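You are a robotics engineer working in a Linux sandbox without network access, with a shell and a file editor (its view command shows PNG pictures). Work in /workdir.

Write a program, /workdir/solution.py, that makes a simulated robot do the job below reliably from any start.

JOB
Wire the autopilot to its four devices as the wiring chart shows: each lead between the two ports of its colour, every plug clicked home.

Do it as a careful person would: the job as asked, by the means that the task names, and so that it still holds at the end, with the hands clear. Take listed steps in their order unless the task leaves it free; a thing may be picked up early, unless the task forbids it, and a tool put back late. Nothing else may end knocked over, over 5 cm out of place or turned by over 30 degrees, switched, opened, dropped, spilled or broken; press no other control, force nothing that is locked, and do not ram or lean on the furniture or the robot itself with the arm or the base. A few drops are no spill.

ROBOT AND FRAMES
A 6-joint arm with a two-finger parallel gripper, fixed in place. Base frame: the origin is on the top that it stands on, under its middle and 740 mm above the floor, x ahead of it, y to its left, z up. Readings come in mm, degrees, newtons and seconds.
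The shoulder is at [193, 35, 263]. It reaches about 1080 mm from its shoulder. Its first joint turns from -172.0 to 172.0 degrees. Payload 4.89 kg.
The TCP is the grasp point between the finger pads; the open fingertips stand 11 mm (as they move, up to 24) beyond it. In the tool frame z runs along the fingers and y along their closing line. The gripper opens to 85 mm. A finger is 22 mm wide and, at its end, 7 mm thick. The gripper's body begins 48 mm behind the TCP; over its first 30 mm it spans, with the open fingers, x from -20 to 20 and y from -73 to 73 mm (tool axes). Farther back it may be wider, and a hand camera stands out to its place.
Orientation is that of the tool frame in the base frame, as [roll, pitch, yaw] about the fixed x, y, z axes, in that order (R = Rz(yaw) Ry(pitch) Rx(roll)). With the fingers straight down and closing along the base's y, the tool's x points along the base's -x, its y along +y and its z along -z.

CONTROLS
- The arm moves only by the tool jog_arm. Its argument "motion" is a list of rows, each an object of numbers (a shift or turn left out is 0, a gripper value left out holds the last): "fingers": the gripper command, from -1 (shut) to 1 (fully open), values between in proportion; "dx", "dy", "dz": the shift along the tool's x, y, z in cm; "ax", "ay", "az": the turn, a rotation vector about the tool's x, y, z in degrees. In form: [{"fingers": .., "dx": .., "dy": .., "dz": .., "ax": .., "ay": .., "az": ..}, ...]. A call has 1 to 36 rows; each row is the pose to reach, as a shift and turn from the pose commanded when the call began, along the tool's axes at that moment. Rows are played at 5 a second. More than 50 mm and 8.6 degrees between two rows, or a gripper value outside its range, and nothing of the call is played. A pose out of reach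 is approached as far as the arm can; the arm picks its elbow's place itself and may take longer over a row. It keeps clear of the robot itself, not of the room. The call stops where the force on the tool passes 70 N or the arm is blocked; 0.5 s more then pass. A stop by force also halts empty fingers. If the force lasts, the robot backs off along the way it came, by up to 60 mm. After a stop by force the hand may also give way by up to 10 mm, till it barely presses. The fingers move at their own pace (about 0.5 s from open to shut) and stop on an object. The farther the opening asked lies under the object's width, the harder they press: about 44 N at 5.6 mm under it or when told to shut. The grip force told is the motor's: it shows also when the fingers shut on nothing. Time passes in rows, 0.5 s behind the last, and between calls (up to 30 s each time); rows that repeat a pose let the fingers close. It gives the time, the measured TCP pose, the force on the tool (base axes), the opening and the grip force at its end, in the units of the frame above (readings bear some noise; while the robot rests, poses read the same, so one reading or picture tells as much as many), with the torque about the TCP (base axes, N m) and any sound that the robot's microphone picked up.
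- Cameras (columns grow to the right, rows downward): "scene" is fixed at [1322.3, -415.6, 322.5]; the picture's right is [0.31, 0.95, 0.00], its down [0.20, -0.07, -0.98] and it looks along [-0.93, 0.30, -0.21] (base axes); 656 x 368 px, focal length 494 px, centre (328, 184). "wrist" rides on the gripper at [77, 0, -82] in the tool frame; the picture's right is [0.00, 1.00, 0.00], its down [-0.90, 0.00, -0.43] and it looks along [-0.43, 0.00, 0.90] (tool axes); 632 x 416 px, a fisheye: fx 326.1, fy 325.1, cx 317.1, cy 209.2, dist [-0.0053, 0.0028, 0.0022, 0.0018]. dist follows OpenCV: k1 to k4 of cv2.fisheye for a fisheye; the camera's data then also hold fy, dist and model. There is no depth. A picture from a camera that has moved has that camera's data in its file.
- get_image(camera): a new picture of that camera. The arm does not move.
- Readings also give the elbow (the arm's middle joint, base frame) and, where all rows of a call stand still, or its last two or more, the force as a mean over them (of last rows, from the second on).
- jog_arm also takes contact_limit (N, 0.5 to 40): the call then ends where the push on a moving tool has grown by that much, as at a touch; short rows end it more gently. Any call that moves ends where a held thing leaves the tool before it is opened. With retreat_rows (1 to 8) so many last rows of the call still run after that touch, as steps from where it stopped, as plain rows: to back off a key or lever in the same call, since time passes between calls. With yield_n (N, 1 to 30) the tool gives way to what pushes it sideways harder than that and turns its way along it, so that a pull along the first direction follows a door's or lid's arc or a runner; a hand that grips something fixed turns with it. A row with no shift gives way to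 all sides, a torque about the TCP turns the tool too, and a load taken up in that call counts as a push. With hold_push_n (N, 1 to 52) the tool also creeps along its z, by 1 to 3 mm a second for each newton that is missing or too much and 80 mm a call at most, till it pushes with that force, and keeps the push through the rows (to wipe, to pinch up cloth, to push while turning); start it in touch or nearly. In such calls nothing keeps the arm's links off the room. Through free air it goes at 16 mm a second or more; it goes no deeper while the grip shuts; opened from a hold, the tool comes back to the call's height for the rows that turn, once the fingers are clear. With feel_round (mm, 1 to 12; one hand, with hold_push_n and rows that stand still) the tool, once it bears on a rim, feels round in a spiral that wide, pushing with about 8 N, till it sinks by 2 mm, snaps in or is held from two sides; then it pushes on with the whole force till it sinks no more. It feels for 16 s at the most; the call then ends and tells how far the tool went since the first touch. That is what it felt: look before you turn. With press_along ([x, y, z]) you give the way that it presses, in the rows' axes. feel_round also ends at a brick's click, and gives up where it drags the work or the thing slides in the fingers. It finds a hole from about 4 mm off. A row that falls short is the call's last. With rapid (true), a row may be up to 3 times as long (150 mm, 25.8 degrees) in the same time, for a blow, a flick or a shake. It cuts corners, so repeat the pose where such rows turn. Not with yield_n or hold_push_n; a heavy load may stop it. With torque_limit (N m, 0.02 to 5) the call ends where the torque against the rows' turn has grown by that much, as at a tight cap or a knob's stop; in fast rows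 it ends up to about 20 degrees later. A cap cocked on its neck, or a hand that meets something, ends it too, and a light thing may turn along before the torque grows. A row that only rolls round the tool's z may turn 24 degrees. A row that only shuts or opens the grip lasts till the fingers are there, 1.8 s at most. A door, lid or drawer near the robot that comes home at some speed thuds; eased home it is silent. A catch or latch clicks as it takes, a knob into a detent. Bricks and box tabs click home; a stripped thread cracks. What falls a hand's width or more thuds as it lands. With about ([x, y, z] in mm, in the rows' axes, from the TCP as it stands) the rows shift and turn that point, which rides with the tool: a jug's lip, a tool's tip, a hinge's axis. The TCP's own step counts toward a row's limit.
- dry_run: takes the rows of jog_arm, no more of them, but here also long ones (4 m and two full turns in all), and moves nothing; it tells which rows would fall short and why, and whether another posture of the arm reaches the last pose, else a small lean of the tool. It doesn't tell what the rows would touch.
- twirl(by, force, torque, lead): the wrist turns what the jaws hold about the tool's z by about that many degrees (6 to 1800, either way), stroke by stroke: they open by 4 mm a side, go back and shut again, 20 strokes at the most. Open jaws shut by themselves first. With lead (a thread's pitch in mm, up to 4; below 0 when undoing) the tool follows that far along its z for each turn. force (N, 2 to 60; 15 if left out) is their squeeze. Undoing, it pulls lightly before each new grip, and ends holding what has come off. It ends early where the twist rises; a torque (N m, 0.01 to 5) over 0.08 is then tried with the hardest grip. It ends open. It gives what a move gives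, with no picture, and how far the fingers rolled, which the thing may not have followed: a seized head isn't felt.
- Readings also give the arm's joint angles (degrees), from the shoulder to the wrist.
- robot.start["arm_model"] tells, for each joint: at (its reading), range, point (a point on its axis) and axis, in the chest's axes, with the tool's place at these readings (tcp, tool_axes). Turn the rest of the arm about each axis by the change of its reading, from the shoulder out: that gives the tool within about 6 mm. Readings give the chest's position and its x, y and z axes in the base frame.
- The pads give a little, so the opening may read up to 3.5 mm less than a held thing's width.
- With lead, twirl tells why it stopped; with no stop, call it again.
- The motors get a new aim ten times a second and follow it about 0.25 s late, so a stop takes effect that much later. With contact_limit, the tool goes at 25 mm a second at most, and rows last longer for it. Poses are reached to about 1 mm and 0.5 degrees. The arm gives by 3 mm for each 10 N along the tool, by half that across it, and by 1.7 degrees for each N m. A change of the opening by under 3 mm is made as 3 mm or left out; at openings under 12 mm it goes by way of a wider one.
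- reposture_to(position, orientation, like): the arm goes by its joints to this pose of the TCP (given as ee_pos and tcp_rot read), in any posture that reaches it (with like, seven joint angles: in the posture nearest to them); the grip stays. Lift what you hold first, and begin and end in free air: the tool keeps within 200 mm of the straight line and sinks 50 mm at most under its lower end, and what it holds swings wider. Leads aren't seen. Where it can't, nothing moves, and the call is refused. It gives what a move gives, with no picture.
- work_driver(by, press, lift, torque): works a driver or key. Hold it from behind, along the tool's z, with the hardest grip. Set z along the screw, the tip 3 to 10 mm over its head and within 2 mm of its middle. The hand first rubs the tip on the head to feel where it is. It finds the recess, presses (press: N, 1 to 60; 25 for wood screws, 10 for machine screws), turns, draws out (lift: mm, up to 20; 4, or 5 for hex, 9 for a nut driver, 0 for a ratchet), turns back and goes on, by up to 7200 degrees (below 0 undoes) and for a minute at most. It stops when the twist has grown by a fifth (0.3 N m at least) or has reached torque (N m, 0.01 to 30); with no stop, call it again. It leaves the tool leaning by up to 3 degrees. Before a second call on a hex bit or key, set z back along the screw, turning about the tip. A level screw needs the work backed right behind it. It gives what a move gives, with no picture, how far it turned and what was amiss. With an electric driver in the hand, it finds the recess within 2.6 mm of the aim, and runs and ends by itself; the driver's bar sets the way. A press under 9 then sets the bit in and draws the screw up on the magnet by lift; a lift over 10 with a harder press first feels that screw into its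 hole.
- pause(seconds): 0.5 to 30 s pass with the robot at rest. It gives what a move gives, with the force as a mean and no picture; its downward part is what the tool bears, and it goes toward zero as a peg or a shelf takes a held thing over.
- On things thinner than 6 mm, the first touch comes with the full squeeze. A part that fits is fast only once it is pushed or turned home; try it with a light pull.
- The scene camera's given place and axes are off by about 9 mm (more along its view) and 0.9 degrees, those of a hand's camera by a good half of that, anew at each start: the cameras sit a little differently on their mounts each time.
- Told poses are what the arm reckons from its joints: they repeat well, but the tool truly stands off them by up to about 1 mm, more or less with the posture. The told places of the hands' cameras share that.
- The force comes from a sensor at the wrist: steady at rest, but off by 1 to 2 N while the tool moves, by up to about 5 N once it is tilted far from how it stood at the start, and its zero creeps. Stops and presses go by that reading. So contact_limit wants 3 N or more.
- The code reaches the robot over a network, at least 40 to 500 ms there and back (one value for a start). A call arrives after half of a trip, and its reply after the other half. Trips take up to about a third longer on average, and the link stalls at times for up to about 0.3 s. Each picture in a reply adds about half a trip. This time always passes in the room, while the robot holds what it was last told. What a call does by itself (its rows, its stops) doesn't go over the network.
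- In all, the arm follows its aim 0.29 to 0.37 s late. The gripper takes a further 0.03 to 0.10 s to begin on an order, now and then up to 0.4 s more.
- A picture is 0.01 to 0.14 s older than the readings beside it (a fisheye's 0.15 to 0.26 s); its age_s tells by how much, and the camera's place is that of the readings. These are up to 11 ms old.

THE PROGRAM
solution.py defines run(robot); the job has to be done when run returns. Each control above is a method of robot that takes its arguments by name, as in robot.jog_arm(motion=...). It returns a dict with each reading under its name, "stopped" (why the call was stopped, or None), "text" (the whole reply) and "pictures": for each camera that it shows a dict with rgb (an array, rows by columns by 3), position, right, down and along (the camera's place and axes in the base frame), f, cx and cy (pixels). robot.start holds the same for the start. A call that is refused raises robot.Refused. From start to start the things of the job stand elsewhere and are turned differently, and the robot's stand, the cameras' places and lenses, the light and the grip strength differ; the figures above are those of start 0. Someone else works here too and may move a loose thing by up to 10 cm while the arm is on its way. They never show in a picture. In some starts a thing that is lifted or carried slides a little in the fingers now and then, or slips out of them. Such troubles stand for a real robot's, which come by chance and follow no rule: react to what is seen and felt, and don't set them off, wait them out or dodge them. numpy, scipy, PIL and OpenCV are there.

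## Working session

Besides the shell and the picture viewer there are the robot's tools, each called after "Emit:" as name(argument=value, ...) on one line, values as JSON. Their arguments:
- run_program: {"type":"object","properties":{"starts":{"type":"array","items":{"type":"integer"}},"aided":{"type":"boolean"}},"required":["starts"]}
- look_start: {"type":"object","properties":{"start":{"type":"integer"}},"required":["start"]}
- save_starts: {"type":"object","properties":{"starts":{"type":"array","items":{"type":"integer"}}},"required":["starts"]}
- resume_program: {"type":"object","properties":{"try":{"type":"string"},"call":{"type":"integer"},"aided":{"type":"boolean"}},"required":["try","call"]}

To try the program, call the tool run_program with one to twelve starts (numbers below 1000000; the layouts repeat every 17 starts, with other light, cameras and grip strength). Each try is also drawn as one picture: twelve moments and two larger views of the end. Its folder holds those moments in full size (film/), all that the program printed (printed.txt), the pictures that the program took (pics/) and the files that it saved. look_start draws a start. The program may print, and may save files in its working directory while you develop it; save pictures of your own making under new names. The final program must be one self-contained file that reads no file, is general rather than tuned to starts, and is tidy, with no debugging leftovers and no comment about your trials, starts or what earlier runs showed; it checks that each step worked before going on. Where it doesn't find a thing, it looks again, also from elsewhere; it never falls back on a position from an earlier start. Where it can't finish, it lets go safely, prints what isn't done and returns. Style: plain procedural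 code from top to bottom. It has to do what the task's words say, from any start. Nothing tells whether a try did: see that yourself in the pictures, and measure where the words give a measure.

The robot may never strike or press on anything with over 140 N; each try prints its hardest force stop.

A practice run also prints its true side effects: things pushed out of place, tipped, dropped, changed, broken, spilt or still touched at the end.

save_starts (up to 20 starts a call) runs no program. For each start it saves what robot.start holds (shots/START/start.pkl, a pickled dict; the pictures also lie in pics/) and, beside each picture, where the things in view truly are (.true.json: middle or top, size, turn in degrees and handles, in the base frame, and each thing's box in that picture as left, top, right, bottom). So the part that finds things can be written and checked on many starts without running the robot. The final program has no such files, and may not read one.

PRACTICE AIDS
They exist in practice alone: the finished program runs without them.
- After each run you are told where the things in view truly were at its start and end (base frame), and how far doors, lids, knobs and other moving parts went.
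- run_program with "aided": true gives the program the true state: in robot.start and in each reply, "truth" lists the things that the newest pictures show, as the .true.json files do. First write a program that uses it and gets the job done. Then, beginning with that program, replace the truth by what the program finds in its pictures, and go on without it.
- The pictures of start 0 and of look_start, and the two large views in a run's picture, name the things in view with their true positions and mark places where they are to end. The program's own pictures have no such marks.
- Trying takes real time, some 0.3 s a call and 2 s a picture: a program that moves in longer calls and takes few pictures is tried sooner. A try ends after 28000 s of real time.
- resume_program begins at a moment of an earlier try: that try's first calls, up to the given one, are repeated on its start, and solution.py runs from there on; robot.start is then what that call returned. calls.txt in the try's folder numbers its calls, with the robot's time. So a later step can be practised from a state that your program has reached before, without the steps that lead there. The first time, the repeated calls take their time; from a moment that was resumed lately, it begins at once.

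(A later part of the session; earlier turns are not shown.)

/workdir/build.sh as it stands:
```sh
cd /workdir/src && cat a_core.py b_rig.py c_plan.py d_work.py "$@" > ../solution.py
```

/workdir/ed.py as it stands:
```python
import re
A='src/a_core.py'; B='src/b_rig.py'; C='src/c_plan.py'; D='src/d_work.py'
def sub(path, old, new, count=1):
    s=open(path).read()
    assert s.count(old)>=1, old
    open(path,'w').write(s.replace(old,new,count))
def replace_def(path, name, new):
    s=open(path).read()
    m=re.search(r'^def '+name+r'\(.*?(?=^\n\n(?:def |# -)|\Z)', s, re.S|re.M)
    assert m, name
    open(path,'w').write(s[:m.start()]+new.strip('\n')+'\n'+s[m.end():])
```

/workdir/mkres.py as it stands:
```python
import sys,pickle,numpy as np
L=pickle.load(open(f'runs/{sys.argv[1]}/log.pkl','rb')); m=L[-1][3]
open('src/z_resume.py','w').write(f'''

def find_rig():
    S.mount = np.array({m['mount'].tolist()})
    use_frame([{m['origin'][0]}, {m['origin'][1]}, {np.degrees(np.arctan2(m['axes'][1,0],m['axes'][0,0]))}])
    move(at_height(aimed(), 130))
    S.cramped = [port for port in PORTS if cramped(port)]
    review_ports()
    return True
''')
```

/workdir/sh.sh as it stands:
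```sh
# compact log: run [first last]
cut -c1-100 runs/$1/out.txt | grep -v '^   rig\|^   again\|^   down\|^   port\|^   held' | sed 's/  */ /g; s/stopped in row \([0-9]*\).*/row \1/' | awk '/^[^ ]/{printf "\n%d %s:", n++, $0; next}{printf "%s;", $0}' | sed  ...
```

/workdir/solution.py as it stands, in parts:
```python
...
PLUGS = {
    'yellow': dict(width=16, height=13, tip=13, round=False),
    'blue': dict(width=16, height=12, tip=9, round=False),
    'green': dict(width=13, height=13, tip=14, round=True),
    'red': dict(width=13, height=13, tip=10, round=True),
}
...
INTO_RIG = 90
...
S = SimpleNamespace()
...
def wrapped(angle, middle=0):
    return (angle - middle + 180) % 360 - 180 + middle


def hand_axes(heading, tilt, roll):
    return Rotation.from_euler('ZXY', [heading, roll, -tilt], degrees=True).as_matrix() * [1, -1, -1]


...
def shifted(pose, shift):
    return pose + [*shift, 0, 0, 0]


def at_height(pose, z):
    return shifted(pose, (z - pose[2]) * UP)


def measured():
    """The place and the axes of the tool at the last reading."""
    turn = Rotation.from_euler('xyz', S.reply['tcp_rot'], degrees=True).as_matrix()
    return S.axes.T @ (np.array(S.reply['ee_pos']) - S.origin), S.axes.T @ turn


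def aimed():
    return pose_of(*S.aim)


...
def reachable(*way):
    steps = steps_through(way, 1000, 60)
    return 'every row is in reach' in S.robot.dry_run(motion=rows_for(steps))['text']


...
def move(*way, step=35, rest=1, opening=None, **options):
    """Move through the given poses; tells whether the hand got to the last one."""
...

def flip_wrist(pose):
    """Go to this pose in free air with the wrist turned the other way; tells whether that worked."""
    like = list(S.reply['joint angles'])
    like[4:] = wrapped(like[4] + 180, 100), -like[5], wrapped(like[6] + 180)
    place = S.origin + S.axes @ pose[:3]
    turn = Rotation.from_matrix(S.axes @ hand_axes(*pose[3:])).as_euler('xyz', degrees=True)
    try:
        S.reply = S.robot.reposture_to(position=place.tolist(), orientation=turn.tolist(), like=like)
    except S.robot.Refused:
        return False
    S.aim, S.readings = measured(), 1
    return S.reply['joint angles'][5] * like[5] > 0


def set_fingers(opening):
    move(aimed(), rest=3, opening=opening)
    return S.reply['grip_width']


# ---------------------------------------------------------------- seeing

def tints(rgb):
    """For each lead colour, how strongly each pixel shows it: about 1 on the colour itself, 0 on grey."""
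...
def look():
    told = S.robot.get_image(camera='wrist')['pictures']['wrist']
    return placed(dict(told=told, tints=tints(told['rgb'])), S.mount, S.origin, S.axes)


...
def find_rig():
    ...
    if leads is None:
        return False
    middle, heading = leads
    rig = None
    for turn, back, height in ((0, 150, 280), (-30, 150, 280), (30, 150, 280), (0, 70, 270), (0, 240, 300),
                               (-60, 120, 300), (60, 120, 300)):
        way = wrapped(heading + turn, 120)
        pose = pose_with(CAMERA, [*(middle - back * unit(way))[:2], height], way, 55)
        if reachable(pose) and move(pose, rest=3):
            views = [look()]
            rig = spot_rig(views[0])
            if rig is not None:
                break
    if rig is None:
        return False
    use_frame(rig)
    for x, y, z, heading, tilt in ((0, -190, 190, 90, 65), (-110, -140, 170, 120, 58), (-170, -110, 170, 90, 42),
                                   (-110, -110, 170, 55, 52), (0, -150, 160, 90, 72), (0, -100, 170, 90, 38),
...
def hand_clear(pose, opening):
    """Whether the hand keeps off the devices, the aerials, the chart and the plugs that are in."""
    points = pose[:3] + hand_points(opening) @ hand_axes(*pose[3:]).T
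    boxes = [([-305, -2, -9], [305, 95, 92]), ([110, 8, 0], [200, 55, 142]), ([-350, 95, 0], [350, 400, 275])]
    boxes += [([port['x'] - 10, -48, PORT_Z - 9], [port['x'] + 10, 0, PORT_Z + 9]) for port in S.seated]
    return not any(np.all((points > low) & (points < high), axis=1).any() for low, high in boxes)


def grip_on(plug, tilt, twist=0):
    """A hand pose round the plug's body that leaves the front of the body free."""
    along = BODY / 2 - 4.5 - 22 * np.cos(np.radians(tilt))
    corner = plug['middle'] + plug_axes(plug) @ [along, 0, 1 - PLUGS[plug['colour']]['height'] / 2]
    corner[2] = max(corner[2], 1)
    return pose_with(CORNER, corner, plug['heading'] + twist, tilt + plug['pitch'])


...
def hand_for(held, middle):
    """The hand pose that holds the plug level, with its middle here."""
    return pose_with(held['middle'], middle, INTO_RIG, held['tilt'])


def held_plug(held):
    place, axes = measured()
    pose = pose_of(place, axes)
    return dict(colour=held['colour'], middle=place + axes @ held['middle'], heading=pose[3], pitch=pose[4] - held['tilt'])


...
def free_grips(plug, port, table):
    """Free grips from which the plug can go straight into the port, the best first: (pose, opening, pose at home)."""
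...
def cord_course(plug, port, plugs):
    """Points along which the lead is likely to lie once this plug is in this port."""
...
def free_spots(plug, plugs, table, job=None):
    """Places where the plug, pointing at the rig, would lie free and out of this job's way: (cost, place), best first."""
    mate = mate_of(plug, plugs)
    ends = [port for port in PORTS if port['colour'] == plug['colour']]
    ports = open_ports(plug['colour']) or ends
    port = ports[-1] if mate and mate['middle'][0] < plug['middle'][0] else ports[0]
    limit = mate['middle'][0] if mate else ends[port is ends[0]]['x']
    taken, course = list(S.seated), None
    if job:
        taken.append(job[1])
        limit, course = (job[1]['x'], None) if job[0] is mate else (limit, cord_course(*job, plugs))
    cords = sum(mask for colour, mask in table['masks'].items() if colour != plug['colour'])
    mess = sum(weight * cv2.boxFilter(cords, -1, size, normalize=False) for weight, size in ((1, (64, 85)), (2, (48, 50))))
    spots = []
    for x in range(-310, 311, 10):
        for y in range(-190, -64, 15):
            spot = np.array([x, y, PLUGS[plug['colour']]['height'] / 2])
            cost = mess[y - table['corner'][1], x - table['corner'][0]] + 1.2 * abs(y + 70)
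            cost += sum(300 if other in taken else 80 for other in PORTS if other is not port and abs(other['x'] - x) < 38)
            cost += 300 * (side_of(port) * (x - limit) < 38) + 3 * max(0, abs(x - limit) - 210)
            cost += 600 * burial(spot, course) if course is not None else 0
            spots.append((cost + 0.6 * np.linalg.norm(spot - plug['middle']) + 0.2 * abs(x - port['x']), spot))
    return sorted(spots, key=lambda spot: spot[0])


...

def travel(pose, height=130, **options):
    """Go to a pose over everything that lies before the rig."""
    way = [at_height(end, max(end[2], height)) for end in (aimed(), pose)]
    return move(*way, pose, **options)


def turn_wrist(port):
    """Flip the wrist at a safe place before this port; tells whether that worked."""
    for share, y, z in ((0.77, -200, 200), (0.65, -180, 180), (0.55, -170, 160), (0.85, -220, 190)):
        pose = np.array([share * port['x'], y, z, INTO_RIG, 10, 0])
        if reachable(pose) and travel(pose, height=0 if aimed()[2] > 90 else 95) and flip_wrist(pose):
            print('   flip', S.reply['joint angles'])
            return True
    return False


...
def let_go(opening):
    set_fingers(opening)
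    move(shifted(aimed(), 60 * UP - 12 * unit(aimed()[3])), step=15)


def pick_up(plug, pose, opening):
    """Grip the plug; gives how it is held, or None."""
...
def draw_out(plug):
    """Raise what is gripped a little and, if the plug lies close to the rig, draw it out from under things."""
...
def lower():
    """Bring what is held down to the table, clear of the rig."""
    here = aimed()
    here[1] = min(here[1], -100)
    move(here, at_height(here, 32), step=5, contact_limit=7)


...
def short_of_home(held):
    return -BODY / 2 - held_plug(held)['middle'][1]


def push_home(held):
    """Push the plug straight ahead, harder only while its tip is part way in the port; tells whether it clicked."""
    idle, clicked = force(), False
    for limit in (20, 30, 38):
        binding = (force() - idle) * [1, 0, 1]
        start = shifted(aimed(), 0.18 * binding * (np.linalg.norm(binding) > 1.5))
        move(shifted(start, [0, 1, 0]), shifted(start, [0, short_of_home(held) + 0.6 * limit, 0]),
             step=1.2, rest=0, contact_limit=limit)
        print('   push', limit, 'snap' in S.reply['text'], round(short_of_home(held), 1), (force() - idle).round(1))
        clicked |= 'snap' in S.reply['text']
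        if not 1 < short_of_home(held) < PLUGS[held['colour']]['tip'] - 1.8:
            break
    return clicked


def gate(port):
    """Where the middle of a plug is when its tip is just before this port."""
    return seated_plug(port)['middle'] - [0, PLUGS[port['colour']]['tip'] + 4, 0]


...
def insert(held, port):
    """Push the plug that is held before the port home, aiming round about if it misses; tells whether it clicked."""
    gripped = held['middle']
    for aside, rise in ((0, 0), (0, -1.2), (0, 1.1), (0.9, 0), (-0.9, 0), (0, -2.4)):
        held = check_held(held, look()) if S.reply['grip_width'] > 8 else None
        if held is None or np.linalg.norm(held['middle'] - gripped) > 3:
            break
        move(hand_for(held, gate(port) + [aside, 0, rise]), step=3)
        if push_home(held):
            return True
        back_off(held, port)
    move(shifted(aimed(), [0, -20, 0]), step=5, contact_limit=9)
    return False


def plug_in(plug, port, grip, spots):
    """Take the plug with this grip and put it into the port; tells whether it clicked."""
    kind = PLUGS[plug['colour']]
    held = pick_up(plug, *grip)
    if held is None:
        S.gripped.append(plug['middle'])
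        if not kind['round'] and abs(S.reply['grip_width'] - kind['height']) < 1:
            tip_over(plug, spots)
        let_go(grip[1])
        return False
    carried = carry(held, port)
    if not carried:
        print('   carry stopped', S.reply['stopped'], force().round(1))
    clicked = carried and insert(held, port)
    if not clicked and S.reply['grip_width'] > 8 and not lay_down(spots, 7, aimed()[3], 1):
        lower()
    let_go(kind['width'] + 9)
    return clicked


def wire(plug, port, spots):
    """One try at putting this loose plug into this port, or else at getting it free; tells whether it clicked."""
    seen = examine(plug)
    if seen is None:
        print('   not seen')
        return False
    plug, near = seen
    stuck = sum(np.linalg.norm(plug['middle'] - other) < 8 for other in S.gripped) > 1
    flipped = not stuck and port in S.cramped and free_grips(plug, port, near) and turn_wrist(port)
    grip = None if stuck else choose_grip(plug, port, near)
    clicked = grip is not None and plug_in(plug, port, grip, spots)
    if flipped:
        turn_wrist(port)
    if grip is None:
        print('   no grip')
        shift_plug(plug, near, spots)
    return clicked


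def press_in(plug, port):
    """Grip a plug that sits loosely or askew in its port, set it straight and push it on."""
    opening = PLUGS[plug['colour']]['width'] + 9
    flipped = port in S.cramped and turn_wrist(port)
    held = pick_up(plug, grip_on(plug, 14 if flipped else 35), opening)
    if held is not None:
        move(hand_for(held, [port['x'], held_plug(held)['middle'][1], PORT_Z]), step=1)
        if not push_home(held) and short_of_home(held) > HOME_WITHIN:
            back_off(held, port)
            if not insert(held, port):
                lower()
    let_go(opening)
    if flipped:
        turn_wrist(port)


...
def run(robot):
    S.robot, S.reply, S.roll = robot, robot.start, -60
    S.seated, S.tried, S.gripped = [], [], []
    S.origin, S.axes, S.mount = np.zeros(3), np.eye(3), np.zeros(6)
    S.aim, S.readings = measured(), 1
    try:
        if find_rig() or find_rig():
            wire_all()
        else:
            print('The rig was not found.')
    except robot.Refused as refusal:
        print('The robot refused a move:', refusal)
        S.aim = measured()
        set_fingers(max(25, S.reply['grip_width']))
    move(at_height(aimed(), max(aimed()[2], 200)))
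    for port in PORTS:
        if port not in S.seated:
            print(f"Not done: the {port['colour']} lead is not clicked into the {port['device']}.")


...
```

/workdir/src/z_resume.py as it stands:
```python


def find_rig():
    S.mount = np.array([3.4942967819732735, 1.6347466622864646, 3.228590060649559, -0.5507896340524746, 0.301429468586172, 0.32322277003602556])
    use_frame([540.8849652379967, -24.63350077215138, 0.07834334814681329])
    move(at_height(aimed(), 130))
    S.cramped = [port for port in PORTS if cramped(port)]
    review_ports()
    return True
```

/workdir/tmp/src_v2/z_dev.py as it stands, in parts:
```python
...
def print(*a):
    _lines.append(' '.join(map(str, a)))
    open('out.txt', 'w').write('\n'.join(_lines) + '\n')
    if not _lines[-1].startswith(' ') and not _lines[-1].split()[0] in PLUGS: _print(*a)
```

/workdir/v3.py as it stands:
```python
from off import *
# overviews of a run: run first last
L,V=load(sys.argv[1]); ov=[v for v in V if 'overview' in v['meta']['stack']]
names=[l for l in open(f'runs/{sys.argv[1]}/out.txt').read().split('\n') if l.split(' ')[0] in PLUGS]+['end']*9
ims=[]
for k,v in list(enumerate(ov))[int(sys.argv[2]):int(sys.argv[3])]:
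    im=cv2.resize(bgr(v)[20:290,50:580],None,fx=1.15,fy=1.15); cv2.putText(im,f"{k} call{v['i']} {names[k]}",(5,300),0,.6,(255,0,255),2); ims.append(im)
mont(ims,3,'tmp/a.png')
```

View /workdir/tmp/a.png

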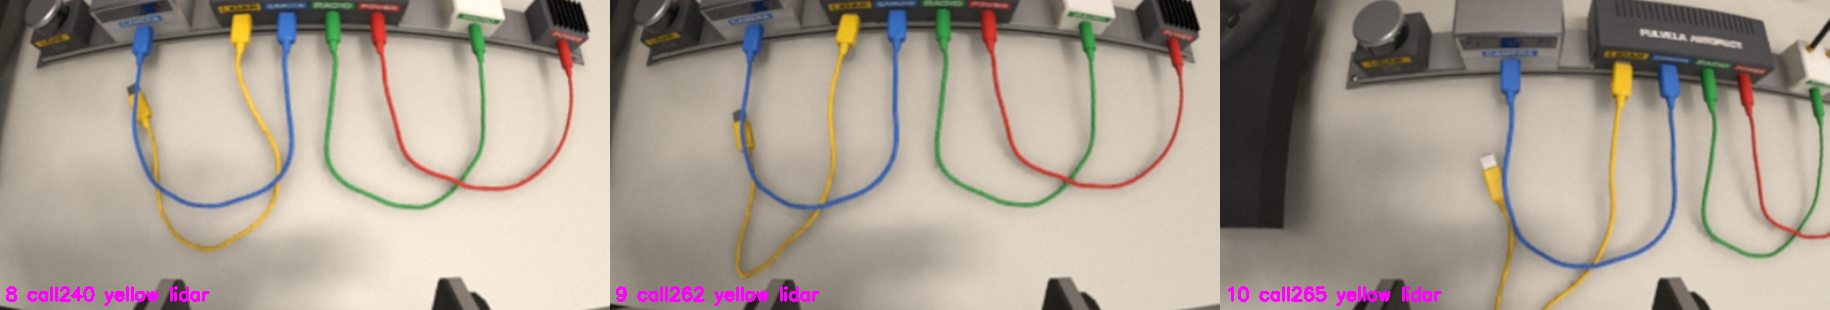

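```bash
cd /workdir; python mkres.py 019_start33; sh build.sh z_resume.py z_dev.py
```

```text
(no output)
```

Emit:
resume_program(try="runs/019_start33", call=240)

```text
start 33: the program ran to its end; ended at 740 s after 118 calls; force stops 0; side effects: none; picture: runs/031_start33/film.png
truly, at the start (base frame, mm): yellow lead middle [398.0, -224.0, 3.0]; yellow plug middle [324.0, -142.0, 7.0], turned 26.0 degrees; yellow plug middle [378.0, -116.0, 7.0], turned 26.0 degrees; blue lead middle [222.0, -212.0, 3.0]; blue plug middle [168.0, -119.0, 6.0], turned 14.0 degrees; blue plug middle [226.0, -104.0, 6.0], turned 14.0 degrees; green lead middle [682.0, -212.0, 3.0]; green plug middle [700.0, -104.0, 7.0], turned -25.0 degrees; green plug middle [755.0, -129.0, 7.0], turned -25.0 degrees; red lead middle [552.0, -243.0, 3.0]; red plug middle [575.0, -137.0, 7.0], turned -28.0 degrees; red plug middle [628.0, -166.0, 7.0], turned -28.0 degrees; wiring chart middle [496.0, 164.0, 133.0], turned 5.0 degrees
truly, at the end (base frame, mm): yellow lead middle [319.0, -181.0, 25.0]; yellow plug middle [230.0, -87.0, 40.0], turned 0.0 degrees; yellow plug middle [430.0, -87.0, 40.0], turned 0.0 degrees; blue lead middle [400.0, -191.0, 25.0]; blue plug middle [335.0, -90.0, 40.0], turned 0.0 degrees; blue plug middle [470.0, -90.0, 40.0], turned 0.0 degrees; green lead middle [575.0, -190.0, 20.0]; green plug middle [510.0, -87.0, 40.0], turned 0.0 degrees; green plug middle [645.0, -87.0, 40.0], turned 0.0 degrees; red lead middle [651.0, -184.0, 22.0]; red plug middle [550.0, -89.0, 40.0], turned 1.0 degrees; red plug middle [750.0, -89.0, 40.0], turned 0.0 degrees; wiring chart middle [496.0, 164.0, 133.0], turned 5.0 degrees
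review 7
review -60 True [-61.4 -16.2  40. ]
review 8
DONE 8 736.9 [2, 0, 0, 0, 0, 0, 0, 0] [0, 0, 0, 0] 0
```

```bash
cd /workdir; sh sh.sh 031_start33 | cut -c1-230; python v3.py 031_start33 0 6
```

```text
0 review 7:
1 yellow lidar: seen [-164.5 -69.7 8.1] [115.88, 1.28, 0.0] 2; no grip; cord 133 2.4 1 [131. 12.]; lay [-210. -70. 6.5] 133 1 0;
2 yellow lidar: seen [-162.2 -90.4 8. ] [98.14, 4.62, 0.02] 2; no grip; cord 85 2.9 1 [93. 40.]; lay [-210. -70. 6.5] 85 1 0;
3 yellow lidar: seen [-211.6 -86.8 7.1] [99.43, 1.26, 0.0] 2; width 16.0 40.9; push 20 True 0.3 [-0.3 -1.9 2. ];
4 review -60 True [-61.4 -16.2 40. ]: width 16.0 40.6; push 20 False 0.3 [-0.9 -2.5 -0.6];
5 review 8:
6 DONE 8 736.9 [2, 0, 0, 0, 0, 0, 0, 0] [0, 0, 0, 0] 0:
```

View /workdir/tmp/a.png

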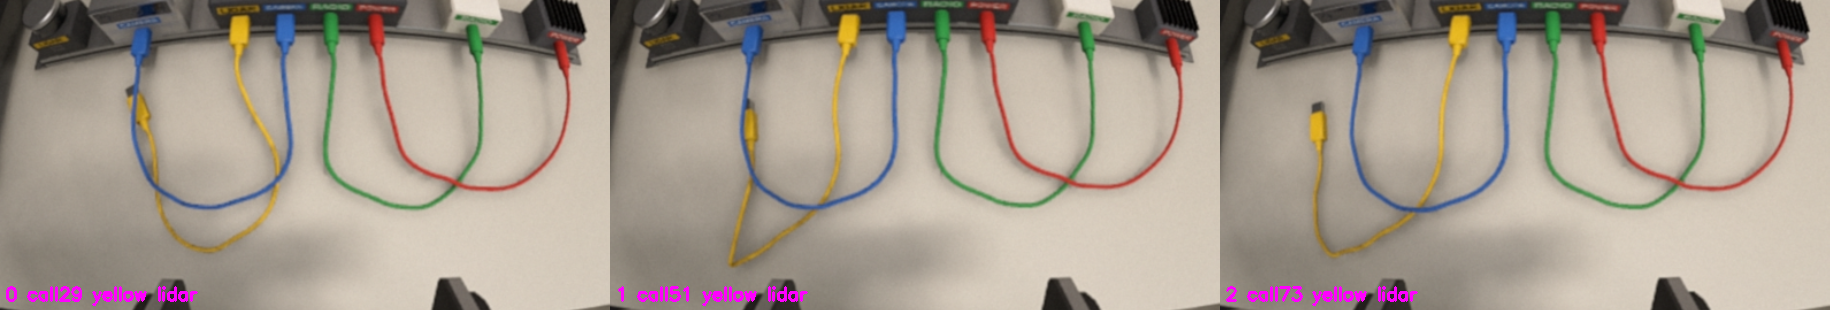

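```bash
cd /workdir; python - <<'E'
from ed import *
s=open(D).read()
t=s[s.index('def travel'):s.index('def turn_wrist')]
sub(D,t,'')
sub(A,'def flip_wrist(pose):', t+'''def wrist_flipped():
    return S.reply['joint angles'][5] * S.robot.start['joint angles'][5] < 0


def flip_wrist(pose):''')
sub(A,"Go to a pose over everything that lies before the rig.","Go to a pose, crossing over at this height at least; tells whether the hand got there.")
replace_def(A,'flip_wrist','''
def flip_wrist(pose):
    """Go to this pose in free air with the wrist turned the other way, if the arm can."""
    like = list(S.reply['joint angles'])
    like[4:] = wrapped(like[4] + 180, 100), -like[5], wrapped(like[6] + 180)
    place = S.origin + S.axes @ pose[:3]
    turn = Rotation.from_matrix(S.axes @ hand_axes(*pose[3:])).as_euler('xyz', degrees=True)
    try:
        S.reply = S.robot.reposture_to(position=place.tolist(), orientation=turn.tolist(), like=like)
    except S.robot.Refused:
        return
    S.aim, S.readings = measured(), 1
''')
sub(A,'''def set_fingers(opening):
    move(aimed(), rest=3, opening=opening)
    return S.reply['grip_width']
''','''def set_fingers(opening):
    move(aimed(), rest=3, opening=opening)
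    return S.reply['grip_width']


def holding_plug():
    return 8 < S.reply['grip_width'] < 18
''')
replace_def(D,'turn_wrist','''
def turn_wrist(port, flipped):
    """Have the wrist flipped or as it was at first, turning it at a safe place before this port."""
    for share, y, z in ((0.77, -200, 200), (0.65, -180, 180), (0.55, -170, 160), (0.85, -220, 190)):
        pose = np.array([share * port['x'], y, z, INTO_RIG, 10, 0])
        if wrist_flipped() != flipped and reachable(pose) and travel(pose, height=0 if aimed()[2] > 90 else 95):
            flip_wrist(pose)
            print('   flip', S.reply['joint angles'])
''')
sub(D,'''    flipped = not stuck and port in S.cramped and free_grips(plug, port, near) and turn_wrist(port)
''','''    if not stuck and free_grips(plug, port, near):
        turn_wrist(port, port in S.cramped)
''')
sub(D,'''    if flipped:
        turn_wrist(port)
''','''    turn_wrist(port, False)
''',2)
sub(D,'''    flipped = port in S.cramped and turn_wrist(port)
    held = pick_up(plug, grip_on(plug, 14 if flipped else 35), opening)''','''    turn_wrist(port, port in S.cramped)
    held = pick_up(plug, grip_on(plug, 14 if wrist_flipped() else 35), opening)''')
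sub(D,"if S.reply['grip_width'] > 8 else None","if holding_plug() else None")
sub(D,"not clicked and S.reply['grip_width'] > 8 and","not clicked and holding_plug() and")
sub(D,"if not 1 < short_of_home(held) < PLUGS[held['colour']]['tip'] - 1.8:","if not (holding_plug() and 1 < short_of_home(held) < PLUGS[held['colour']]['tip'] - 1.8):")
sub(D,'''        set_fingers(max(25, S.reply['grip_width']))
''','''        if S.reply['grip_width'] < 18:
            lower()
            let_go(25)
''')
sub(B,'''        if reachable(pose) and move(pose, rest=3):
            views = [look()]''','''        if reachable(pose) and travel(pose, 340, rest=3):
            views = [look()]''')
sub(C,'''    limit = mate['middle'][0] if mate else ends[port is ends[0]]['x']
''','''    other_end = next(end for end in ends if end is not port)
    limit = mate['middle'][0] if mate else other_end['x']
''')
sub(C,'''        taken.append(job[1])
        limit, course = (job[1]['x'], None) if job[0] is mate else (limit, cord_course(*job, plugs))
''','''        taken.append(job[1])
        if job[0] is mate:
            limit = job[1]['x']
        else:
            course = cord_course(*job, plugs)
''')
E
cat > src/z_stress.py <<'E'

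# ---- development: drop plugs on purpose
_carry = carry
_rng = None
_drops = [0]
def carry(held, port):
    global _rng
    if _rng is None:
        _rng = np.random.default_rng(int(abs(S.robot.start['ee_pos'][0] * 1000 + S.robot.start['ee_pos'][1] * 10)))
    if _drops[0] < 5 and _rng.random() < (0.25 if len(S.seated) < 3 else 0.65):
        _drops[0] += 1
        draw_out(held_plug(held))
        over = shifted(hand_for(held, gate(port)), [0, -14, 24])
        up = at_height(aimed(), over[2])
        for _ in range(20):
            goal = up + _rng.uniform(0.4, 1) * (over - up)
            if _drops[0] % 2 == 0:
                goal = shifted(over, [_rng.uniform(-45, 45), _rng.uniform(-25, 12), _rng.uniform(0, 30)]); goal[5] = _rng.uniform(-50, 50)
            if hand_clear(goal, 40) and reachable(up, goal):
                break
        else:
            goal = up
        move(up, goal, step=8, contact_limit=9)
        set_fingers(32); set_fingers(0)
        print('   DROP', goal.round())
        return False
    return _carry(held, port)
E
sh build.sh z_stress.py z_dev.py; python -c "import ast;ast.parse(open('solution.py').read())"
```

```text
(no output)
```

Emit:
run_program(starts=[1009,1010,1011,1012,1013,1014,1022,1024])

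```text
start 1009: the program ran to its end; ended at 678 s after 405 calls; force stops 0; side effects: none; picture: runs/032_start1009/film.png
truly, at the start (base frame, mm): yellow lead middle [378.0, -212.0, 3.0]; yellow plug middle [416.0, -109.0, 7.0], turned -36.0 degrees; yellow plug middle [464.0, -144.0, 7.0], turned -36.0 degrees; blue lead middle [246.0, -245.0, 3.0]; blue plug middle [241.0, -137.0, 6.0], turned -14.0 degrees; blue plug middle [299.0, -151.0, 6.0], turned -14.0 degrees; green lead middle [718.0, -162.0, 3.0]; green plug middle [711.0, -49.0, 7.0], turned -18.0 degrees; green plug middle [768.0, -67.0, 7.0], turned -18.0 degrees; red lead middle [631.0, -232.0, 3.0]; red plug middle [604.0, -128.0, 7.0], turned -2.0 degrees; red plug middle [664.0, -130.0, 7.0], turned -2.0 degrees
truly, at the end (base frame, mm): yellow lead middle [380.0, -135.0, 23.0]; yellow plug middle [280.0, -38.0, 40.0], turned 0.0 degrees; yellow plug middle [480.0, -38.0, 40.0], turned 0.0 degrees; blue lead middle [450.0, -140.0, 20.0]; blue plug middle [385.0, -40.0, 40.0], turned 0.0 degrees; blue plug middle [520.0, -40.0, 40.0], turned 0.0 degrees; green lead middle [637.0, -140.0, 20.0]; green plug middle [560.0, -37.0, 40.0], turned 0.0 degrees; green plug middle [695.0, -37.0, 40.0], turned 0.0 degrees; red lead middle [699.0, -135.0, 23.0]; red plug middle [600.0, -40.0, 40.0], turned 0.0 degrees; red plug middle [800.0, -40.0, 40.0], turned 0.0 degrees; wiring chart middle [612.0, 224.0, 133.0], turned 9.0 degrees
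review 8
DONE 8 675.5 [0, 0, 0, 2, 0, 0, 3, 0] [1, 0, 0, 1] 0

start 1010: the program ran to its end; ended at 1147 s after 773 calls; force stops 0; side effects: none; picture: runs/032_start1010/film.png
truly, at the start (base frame, mm): yellow lead middle [407.0, -257.0, 3.0]; yellow plug middle [414.0, -147.0, 7.0], turned -19.0 degrees; yellow plug middle [470.0, -167.0, 7.0], turned -19.0 degrees; blue lead middle [260.0, -271.0, 3.0]; blue plug middle [288.0, -167.0, 6.0], turned -31.0 degrees; blue plug middle [339.0, -198.0, 6.0], turned -31.0 degrees; green lead middle [784.0, -225.0, 3.0]; green plug middle [793.0, -115.0, 7.0], turned -20.0 degrees; green plug middle [849.0, -136.0, 7.0], turned -20.0 degrees; red lead middle [580.0, -210.0, 3.0]; red plug middle [578.0, -102.0, 7.0], turned -15.0 degrees; red plug middle [636.0, -117.0, 7.0], turned -15.0 degrees; wiring chart middle [559.0, 136.0, 133.0], turned -7.0 degrees
truly, at the end (base frame, mm): yellow lead middle [380.0, -185.0, 22.0]; yellow plug middle [280.0, -88.0, 40.0], turned 0.0 degrees; yellow plug middle [480.0, -88.0, 40.0], turned 0.0 degrees; blue lead middle [403.0, -207.0, 17.0]; blue plug middle [385.0, -90.0, 40.0], turned 0.0 degrees; blue plug middle [478.0, -133.0, 45.0], turned -24.0 degrees; green lead middle [626.0, -190.0, 20.0]; green plug middle [560.0, -87.0, 40.0], turned 0.0 degrees; green plug middle [695.0, -87.0, 40.0], turned 0.0 degrees; red lead middle [699.0, -185.0, 21.0]; red plug middle [600.0, -90.0, 40.0], turned 0.0 degrees; red plug middle [800.0, -90.0, 40.0], turned 0.0 degrees; wiring chart middle [559.0, 136.0, 133.0], turned -7.0 degrees
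review 7
review 7
review 7
DONE 7 1144.9 [0, 0, 0, 39, 0, 0, 0, 1] [1, 0, 0, 0] 0
Not done: the blue lead is not clicked into the autopilot.

start 1011: the program ran to its end; ended at 846 s after 454 calls; force stops 0; side effects: none; picture: runs/032_start1011/film.png
truly, at the start (base frame, mm): yellow lead middle [490.0, -292.0, 3.0]; yellow plug middle [474.0, -183.0, 7.0], turned -8.0 degrees; yellow plug middle [534.0, -192.0, 7.0], turned -8.0 degrees; blue lead middle [339.0, -231.0, 3.0]; blue plug middle [314.0, -126.0, 6.0], turned -3.0 degrees; blue plug middle [374.0, -129.0, 6.0], turned -3.0 degrees; green lead middle [761.0, -300.0, 3.0]; green plug middle [719.0, -198.0, 7.0], turned 6.0 degrees; green plug middle [779.0, -191.0, 7.0], turned 6.0 degrees; red lead middle [573.0, -232.0, 3.0]; red plug middle [558.0, -115.0, 7.0], turned -29.0 degrees; red plug middle [610.0, -145.0, 7.0], turned -29.0 degrees; wiring chart middle [545.0, 152.0, 133.0], turned 0.0 degrees
truly, at the end (base frame, mm): yellow lead middle [393.0, -183.0, 23.0]; yellow plug middle [280.0, -88.0, 40.0], turned 0.0 degrees; yellow plug middle [480.0, -88.0, 40.0], turned 0.0 degrees; blue lead middle [427.0, -185.0, 21.0]; blue plug middle [385.0, -89.0, 40.0], turned 0.0 degrees; blue plug middle [520.0, -89.0, 40.0], turned 0.0 degrees; green lead middle [687.0, -148.0, 33.0]; green plug middle [560.0, -88.0, 40.0], turned 1.0 degrees; green plug middle [695.0, -88.0, 40.0], turned 0.0 degrees; red lead middle [702.0, -184.0, 22.0]; red plug middle [600.0, -89.0, 40.0], turned 0.0 degrees; red plug middle [800.0, -89.0, 40.0], turned 0.0 degrees; wiring chart middle [545.0, 152.0, 133.0], turned 0.0 degrees
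review 7
review 8
DONE 8 843.8 [0, 4, 0, 0, 0, 0, 1, 2] [0, 1, 0, 1] 0

start 1012: the program ran to its end; ended at 1238 s after 758 calls; force stops 0; side effects: none; picture: runs/032_start1012/film.png
truly, at the start (base frame, mm): yellow lead middle [525.0, -206.0, 5.0]; yellow plug middle [490.0, -103.0, 7.0], turned 3.0 degrees; yellow plug middle [547.0, -98.0, 9.0], turned 3.0 degrees; blue lead middle [378.0, -288.0, 2.0]; blue plug middle [293.0, -222.0, 6.0], turned 36.0 degrees; blue plug middle [341.0, -187.0, 6.0], turned 36.0 degrees; green lead middle [711.0, -268.0, 3.0]; green plug middle [740.0, -162.0, 7.0], turned -31.0 degrees; green plug middle [791.0, -193.0, 7.0], turned -31.0 degrees; red lead middle [570.0, -167.0, 3.0]; red plug middle [590.0, -62.0, 7.0], turned -27.0 degrees; red plug middle [644.0, -87.0, 7.0], turned -25.0 degrees
truly, at the end (base frame, mm): yellow lead middle [381.0, -135.0, 23.0]; yellow plug middle [280.0, -38.0, 40.0], turned 0.0 degrees; yellow plug middle [480.0, -38.0, 40.0], turned -1.0 degrees; blue lead middle [450.0, -139.0, 19.0]; blue plug middle [385.0, -40.0, 40.0], turned 1.0 degrees; blue plug middle [520.0, -39.0, 40.0], turned 0.0 degrees; green lead middle [629.0, -140.0, 20.0]; green plug middle [560.0, -37.0, 40.0], turned 0.0 degrees; green plug middle [695.0, -37.0, 40.0], turned 0.0 degrees; red lead middle [699.0, -135.0, 23.0]; red plug middle [600.0, -39.0, 40.0], turned 0.0 degrees; red plug middle [800.0, -39.0, 40.0], turned 0.0 degrees; wiring chart middle [538.0, 202.0, 133.0], turned -18.0 degrees
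review 6
review 8
DONE 8 1235.6 [0, 0, 2, 20, 0, 1, 0, 0] [1, 0, 0, 0] 0

start 1013: the program ran to its end; ended at 740 s after 423 calls; force stops 0; side effects: none; picture: runs/032_start1013/film.png
truly, at the start (base frame, mm): yellow lead middle [358.0, -168.0, 3.0]; yellow plug middle [368.0, -59.0, 7.0], turned -21.0 degrees; yellow plug middle [424.0, -81.0, 7.0], turned -21.0 degrees; blue lead middle [282.0, -189.0, 4.0]; blue plug middle [253.0, -84.0, 6.0], turned -2.0 degrees; blue plug middle [314.0, -87.0, 6.0], turned 1.0 degrees; green lead middle [722.0, -284.0, 2.0]; green plug middle [721.0, -174.0, 7.0], turned -15.0 degrees; green plug middle [778.0, -188.0, 7.0], turned -15.0 degrees; red lead middle [552.0, -176.0, 3.0]; red plug middle [512.0, -76.0, 7.0], turned 6.0 degrees; red plug middle [571.0, -70.0, 7.0], turned 6.0 degrees; wiring chart middle [422.0, 193.0, 133.0], turned -8.0 degrees
truly, at the end (base frame, mm): yellow lead middle [378.0, -133.0, 20.0]; yellow plug middle [280.0, -38.0, 40.0], turned 0.0 degrees; yellow plug middle [480.0, -38.0, 39.0], turned 0.0 degrees; blue lead middle [448.0, -140.0, 19.0]; blue plug middle [385.0, -40.0, 40.0], turned 0.0 degrees; blue plug middle [520.0, -40.0, 40.0], turned 0.0 degrees; green lead middle [653.0, -134.0, 20.0]; green plug middle [560.0, -37.0, 40.0], turned 0.0 degrees; green plug middle [695.0, -37.0, 40.0], turned 0.0 degrees; red lead middle [688.0, -133.0, 21.0]; red plug middle [600.0, -39.0, 40.0], turned 0.0 degrees; red plug middle [800.0, -40.0, 40.0], turned -1.0 degrees; wiring chart middle [422.0, 193.0, 133.0], turned -8.0 degrees
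review 8
DONE 8 738.0 [0, 2, 0, 2, 0, 0, 1, 1] [1, 0, 0, 1] 0

start 1014: the program ran to its end; ended at 693 s after 387 calls; force stops 0; side effects: none; picture: runs/032_start1014/film.png
truly, at the start (base frame, mm): yellow lead middle [444.0, -233.0, 3.0]; yellow plug middle [465.0, -126.0, 7.0], turned -27.0 degrees; yellow plug middle [519.0, -153.0, 7.0], turned -27.0 degrees; blue lead middle [285.0, -205.0, 3.0]; blue plug middle [318.0, -103.0, 6.0], turned -34.0 degrees; blue plug middle [368.0, -136.0, 6.0], turned -34.0 degrees; green lead middle [735.0, -201.0, 4.0]; green plug middle [696.0, -97.0, 6.0], turned 8.0 degrees; green plug middle [754.0, -94.0, 7.0], turned 4.0 degrees; red lead middle [633.0, -176.0, 3.0]; red plug middle [591.0, -77.0, 7.0], turned 6.0 degrees; red plug middle [650.0, -70.0, 7.0], turned 7.0 degrees; wiring chart middle [451.0, 173.0, 133.0], turned 1.0 degrees
truly, at the end (base frame, mm): yellow lead middle [382.0, -134.0, 19.0]; yellow plug middle [280.0, -38.0, 40.0], turned 1.0 degrees; yellow plug middle [480.0, -38.0, 40.0], turned 0.0 degrees; blue lead middle [450.0, -140.0, 20.0]; blue plug middle [385.0, -39.0, 40.0], turned 0.0 degrees; blue plug middle [520.0, -39.0, 40.0], turned 0.0 degrees; green lead middle [626.0, -140.0, 21.0]; green plug middle [560.0, -37.0, 40.0], turned 0.0 degrees; green plug middle [695.0, -37.0, 40.0], turned 0.0 degrees; red lead middle [700.0, -135.0, 23.0]; red plug middle [600.0, -39.0, 40.0], turned 0.0 degrees; red plug middle [800.0, -40.0, 41.0], turned -1.0 degrees; wiring chart middle [451.0, 173.0, 133.0], turned 1.0 degrees
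review 8
DONE 8 690.2 [0, 1, 4, 0, 0, 0, 0, 1] [0, 0, 0, 0] 0

start 1022: the program ran to its end; ended at 773 s after 443 calls; force stops 0; side effects: none; picture: runs/032_start1022/film.png
truly, at the start (base frame, mm): yellow lead middle [338.0, -432.0, 3.0]; yellow plug middle [382.0, -332.0, 7.0], turned -39.0 degrees; yellow plug middle [428.0, -370.0, 7.0], turned -39.0 degrees; blue lead middle [120.0, -367.0, 3.0]; blue plug middle [169.0, -271.0, 6.0], turned -43.0 degrees; blue plug middle [213.0, -312.0, 6.0], turned -43.0 degrees; green lead middle [461.0, -609.0, 4.0]; green plug middle [534.0, -515.0, 7.0], turned -49.0 degrees; green plug middle [548.0, -566.0, 7.0], turned -45.0 degrees; red lead middle [425.0, -566.0, 4.0]; red plug middle [429.0, -459.0, 7.0], turned -19.0 degrees; red plug middle [487.0, -476.0, 7.0], turned -16.0 degrees; wiring chart middle [529.0, -139.0, 133.0], turned -36.0 degrees
truly, at the end (base frame, mm): yellow lead middle [258.0, -302.0, 24.0]; yellow plug middle [242.0, -154.0, 40.0], turned -45.0 degrees; yellow plug middle [384.0, -295.0, 40.0], turned -45.0 degrees; blue lead middle [277.0, -327.0, 21.0]; blue plug middle [315.0, -230.0, 40.0], turned -45.0 degrees; blue plug middle [411.0, -325.0, 40.0], turned -45.0 degrees; green lead middle [415.0, -472.0, 19.0]; green plug middle [441.0, -351.0, 40.0], turned -45.0 degrees; green plug middle [536.0, -447.0, 40.0], turned -45.0 degrees; red lead middle [471.0, -518.0, 19.0]; red plug middle [467.0, -381.0, 40.0], turned -45.0 degrees; red plug middle [609.0, -523.0, 40.0], turned -45.0 degrees; wiring chart middle [529.0, -139.0, 133.0], turned -36.0 degrees
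review 8
DONE 8 770.3 [0, 0, 1, 0, 0, 2, 0, 2] [0, 1, 1, 1] 1

start 1024: the program ran to its end; ended at 811 s after 611 calls; force stops 0; side effects: none; picture: runs/032_start1024/film.png
truly, at the start (base frame, mm): yellow lead middle [339.0, -436.0, 3.0]; yellow plug middle [370.0, -331.0, 7.0], turned -32.0 degrees; yellow plug middle [421.0, -363.0, 7.0], turned -32.0 degrees; blue lead middle [171.0, -263.0, 3.0]; blue plug middle [242.0, -182.0, 6.0], turned -57.0 degrees; blue plug middle [275.0, -232.0, 6.0], turned -57.0 degrees; green lead middle [476.0, -585.0, 4.0]; green plug middle [531.0, -489.0, 7.0], turned -47.0 degrees; green plug middle [573.0, -533.0, 7.0], turned -46.0 degrees; red lead middle [403.0, -560.0, 4.0]; red plug middle [421.0, -454.0, 7.0], turned -26.0 degrees; red plug middle [475.0, -480.0, 7.0], turned -26.0 degrees; wiring chart middle [520.0, -105.0, 133.0], turned -43.0 degrees
truly, at the end (base frame, mm): yellow lead middle [245.0, -294.0, 23.0]; yellow plug middle [242.0, -154.0, 41.0], turned -45.0 degrees; yellow plug middle [384.0, -295.0, 40.0], turned -45.0 degrees; blue lead middle [292.0, -348.0, 20.0]; blue plug middle [315.0, -230.0, 40.0], turned -45.0 degrees; blue plug middle [411.0, -325.0, 40.0], turned -45.0 degrees; green lead middle [417.0, -473.0, 20.0]; green plug middle [441.0, -352.0, 40.0], turned -44.0 degrees; green plug middle [536.0, -447.0, 40.0], turned -45.0 degrees; red lead middle [472.0, -519.0, 19.0]; red plug middle [467.0, -381.0, 40.0], turned -45.0 degrees; red plug middle [609.0, -523.0, 40.0], turned -45.0 degrees; wiring chart middle [520.0, -105.0, 133.0], turned -43.0 degrees
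review 7
review 8
DONE 8 808.5 [1, 2, 0, 0, 2, 0, 0, 2] [1, 1, 1, 0] 1
```

```bash
cd /workdir; ls; wc -l src/*; cat build.sh; ls runs | tail -30
```

```text
build.sh
ed.py
explore1.py
explore2.py
explore3.py
explore4.py
explore5.py
explore6.py
explore7.py
harness.py
kin.py
lib.py
mkres.py
mont.py
off.py
pics
runs
sh.sh
shots
solution.py
src
start0
t1.py
t10.py
t11.py
t12.py
t13.py
t14.py
t2.py
t3.py
t4.py
t5.py
t6.py
t7.py
t8.py
t9.py
tmp
v1.py
v2.py
v3.py
v4.py
  363 src/a_core.py
  153 src/b_rig.py
  266 src/c_plan.py
  393 src/d_work.py
    6 src/x_cal.py
   17 src/x_jam.py
   20 src/x_key.py
   24 src/x_reach.py
   44 src/x_tol.py
   33 src/z_dev.py
    9 src/z_resume.py
   27 src/z_stress.py
 1355 total
cd /workdir/src && cat a_core.py b_rig.py c_plan.py d_work.py "$@" > ../solution.py
026_start55
027_start55
027_start63
027_start64
027_start65
027_start66
027_start67
027_start68
027_start70
027_start71
027_start72
028_start1001
028_start1002
028_start1003
028_start1004
028_start1005
028_start1006
028_start1007
028_start1008
029_start37
030_start37
031_start33
032_start1009
032_start1010
032_start1011
032_start1012
032_start1013
032_start1014
032_start1022
032_start1024
```

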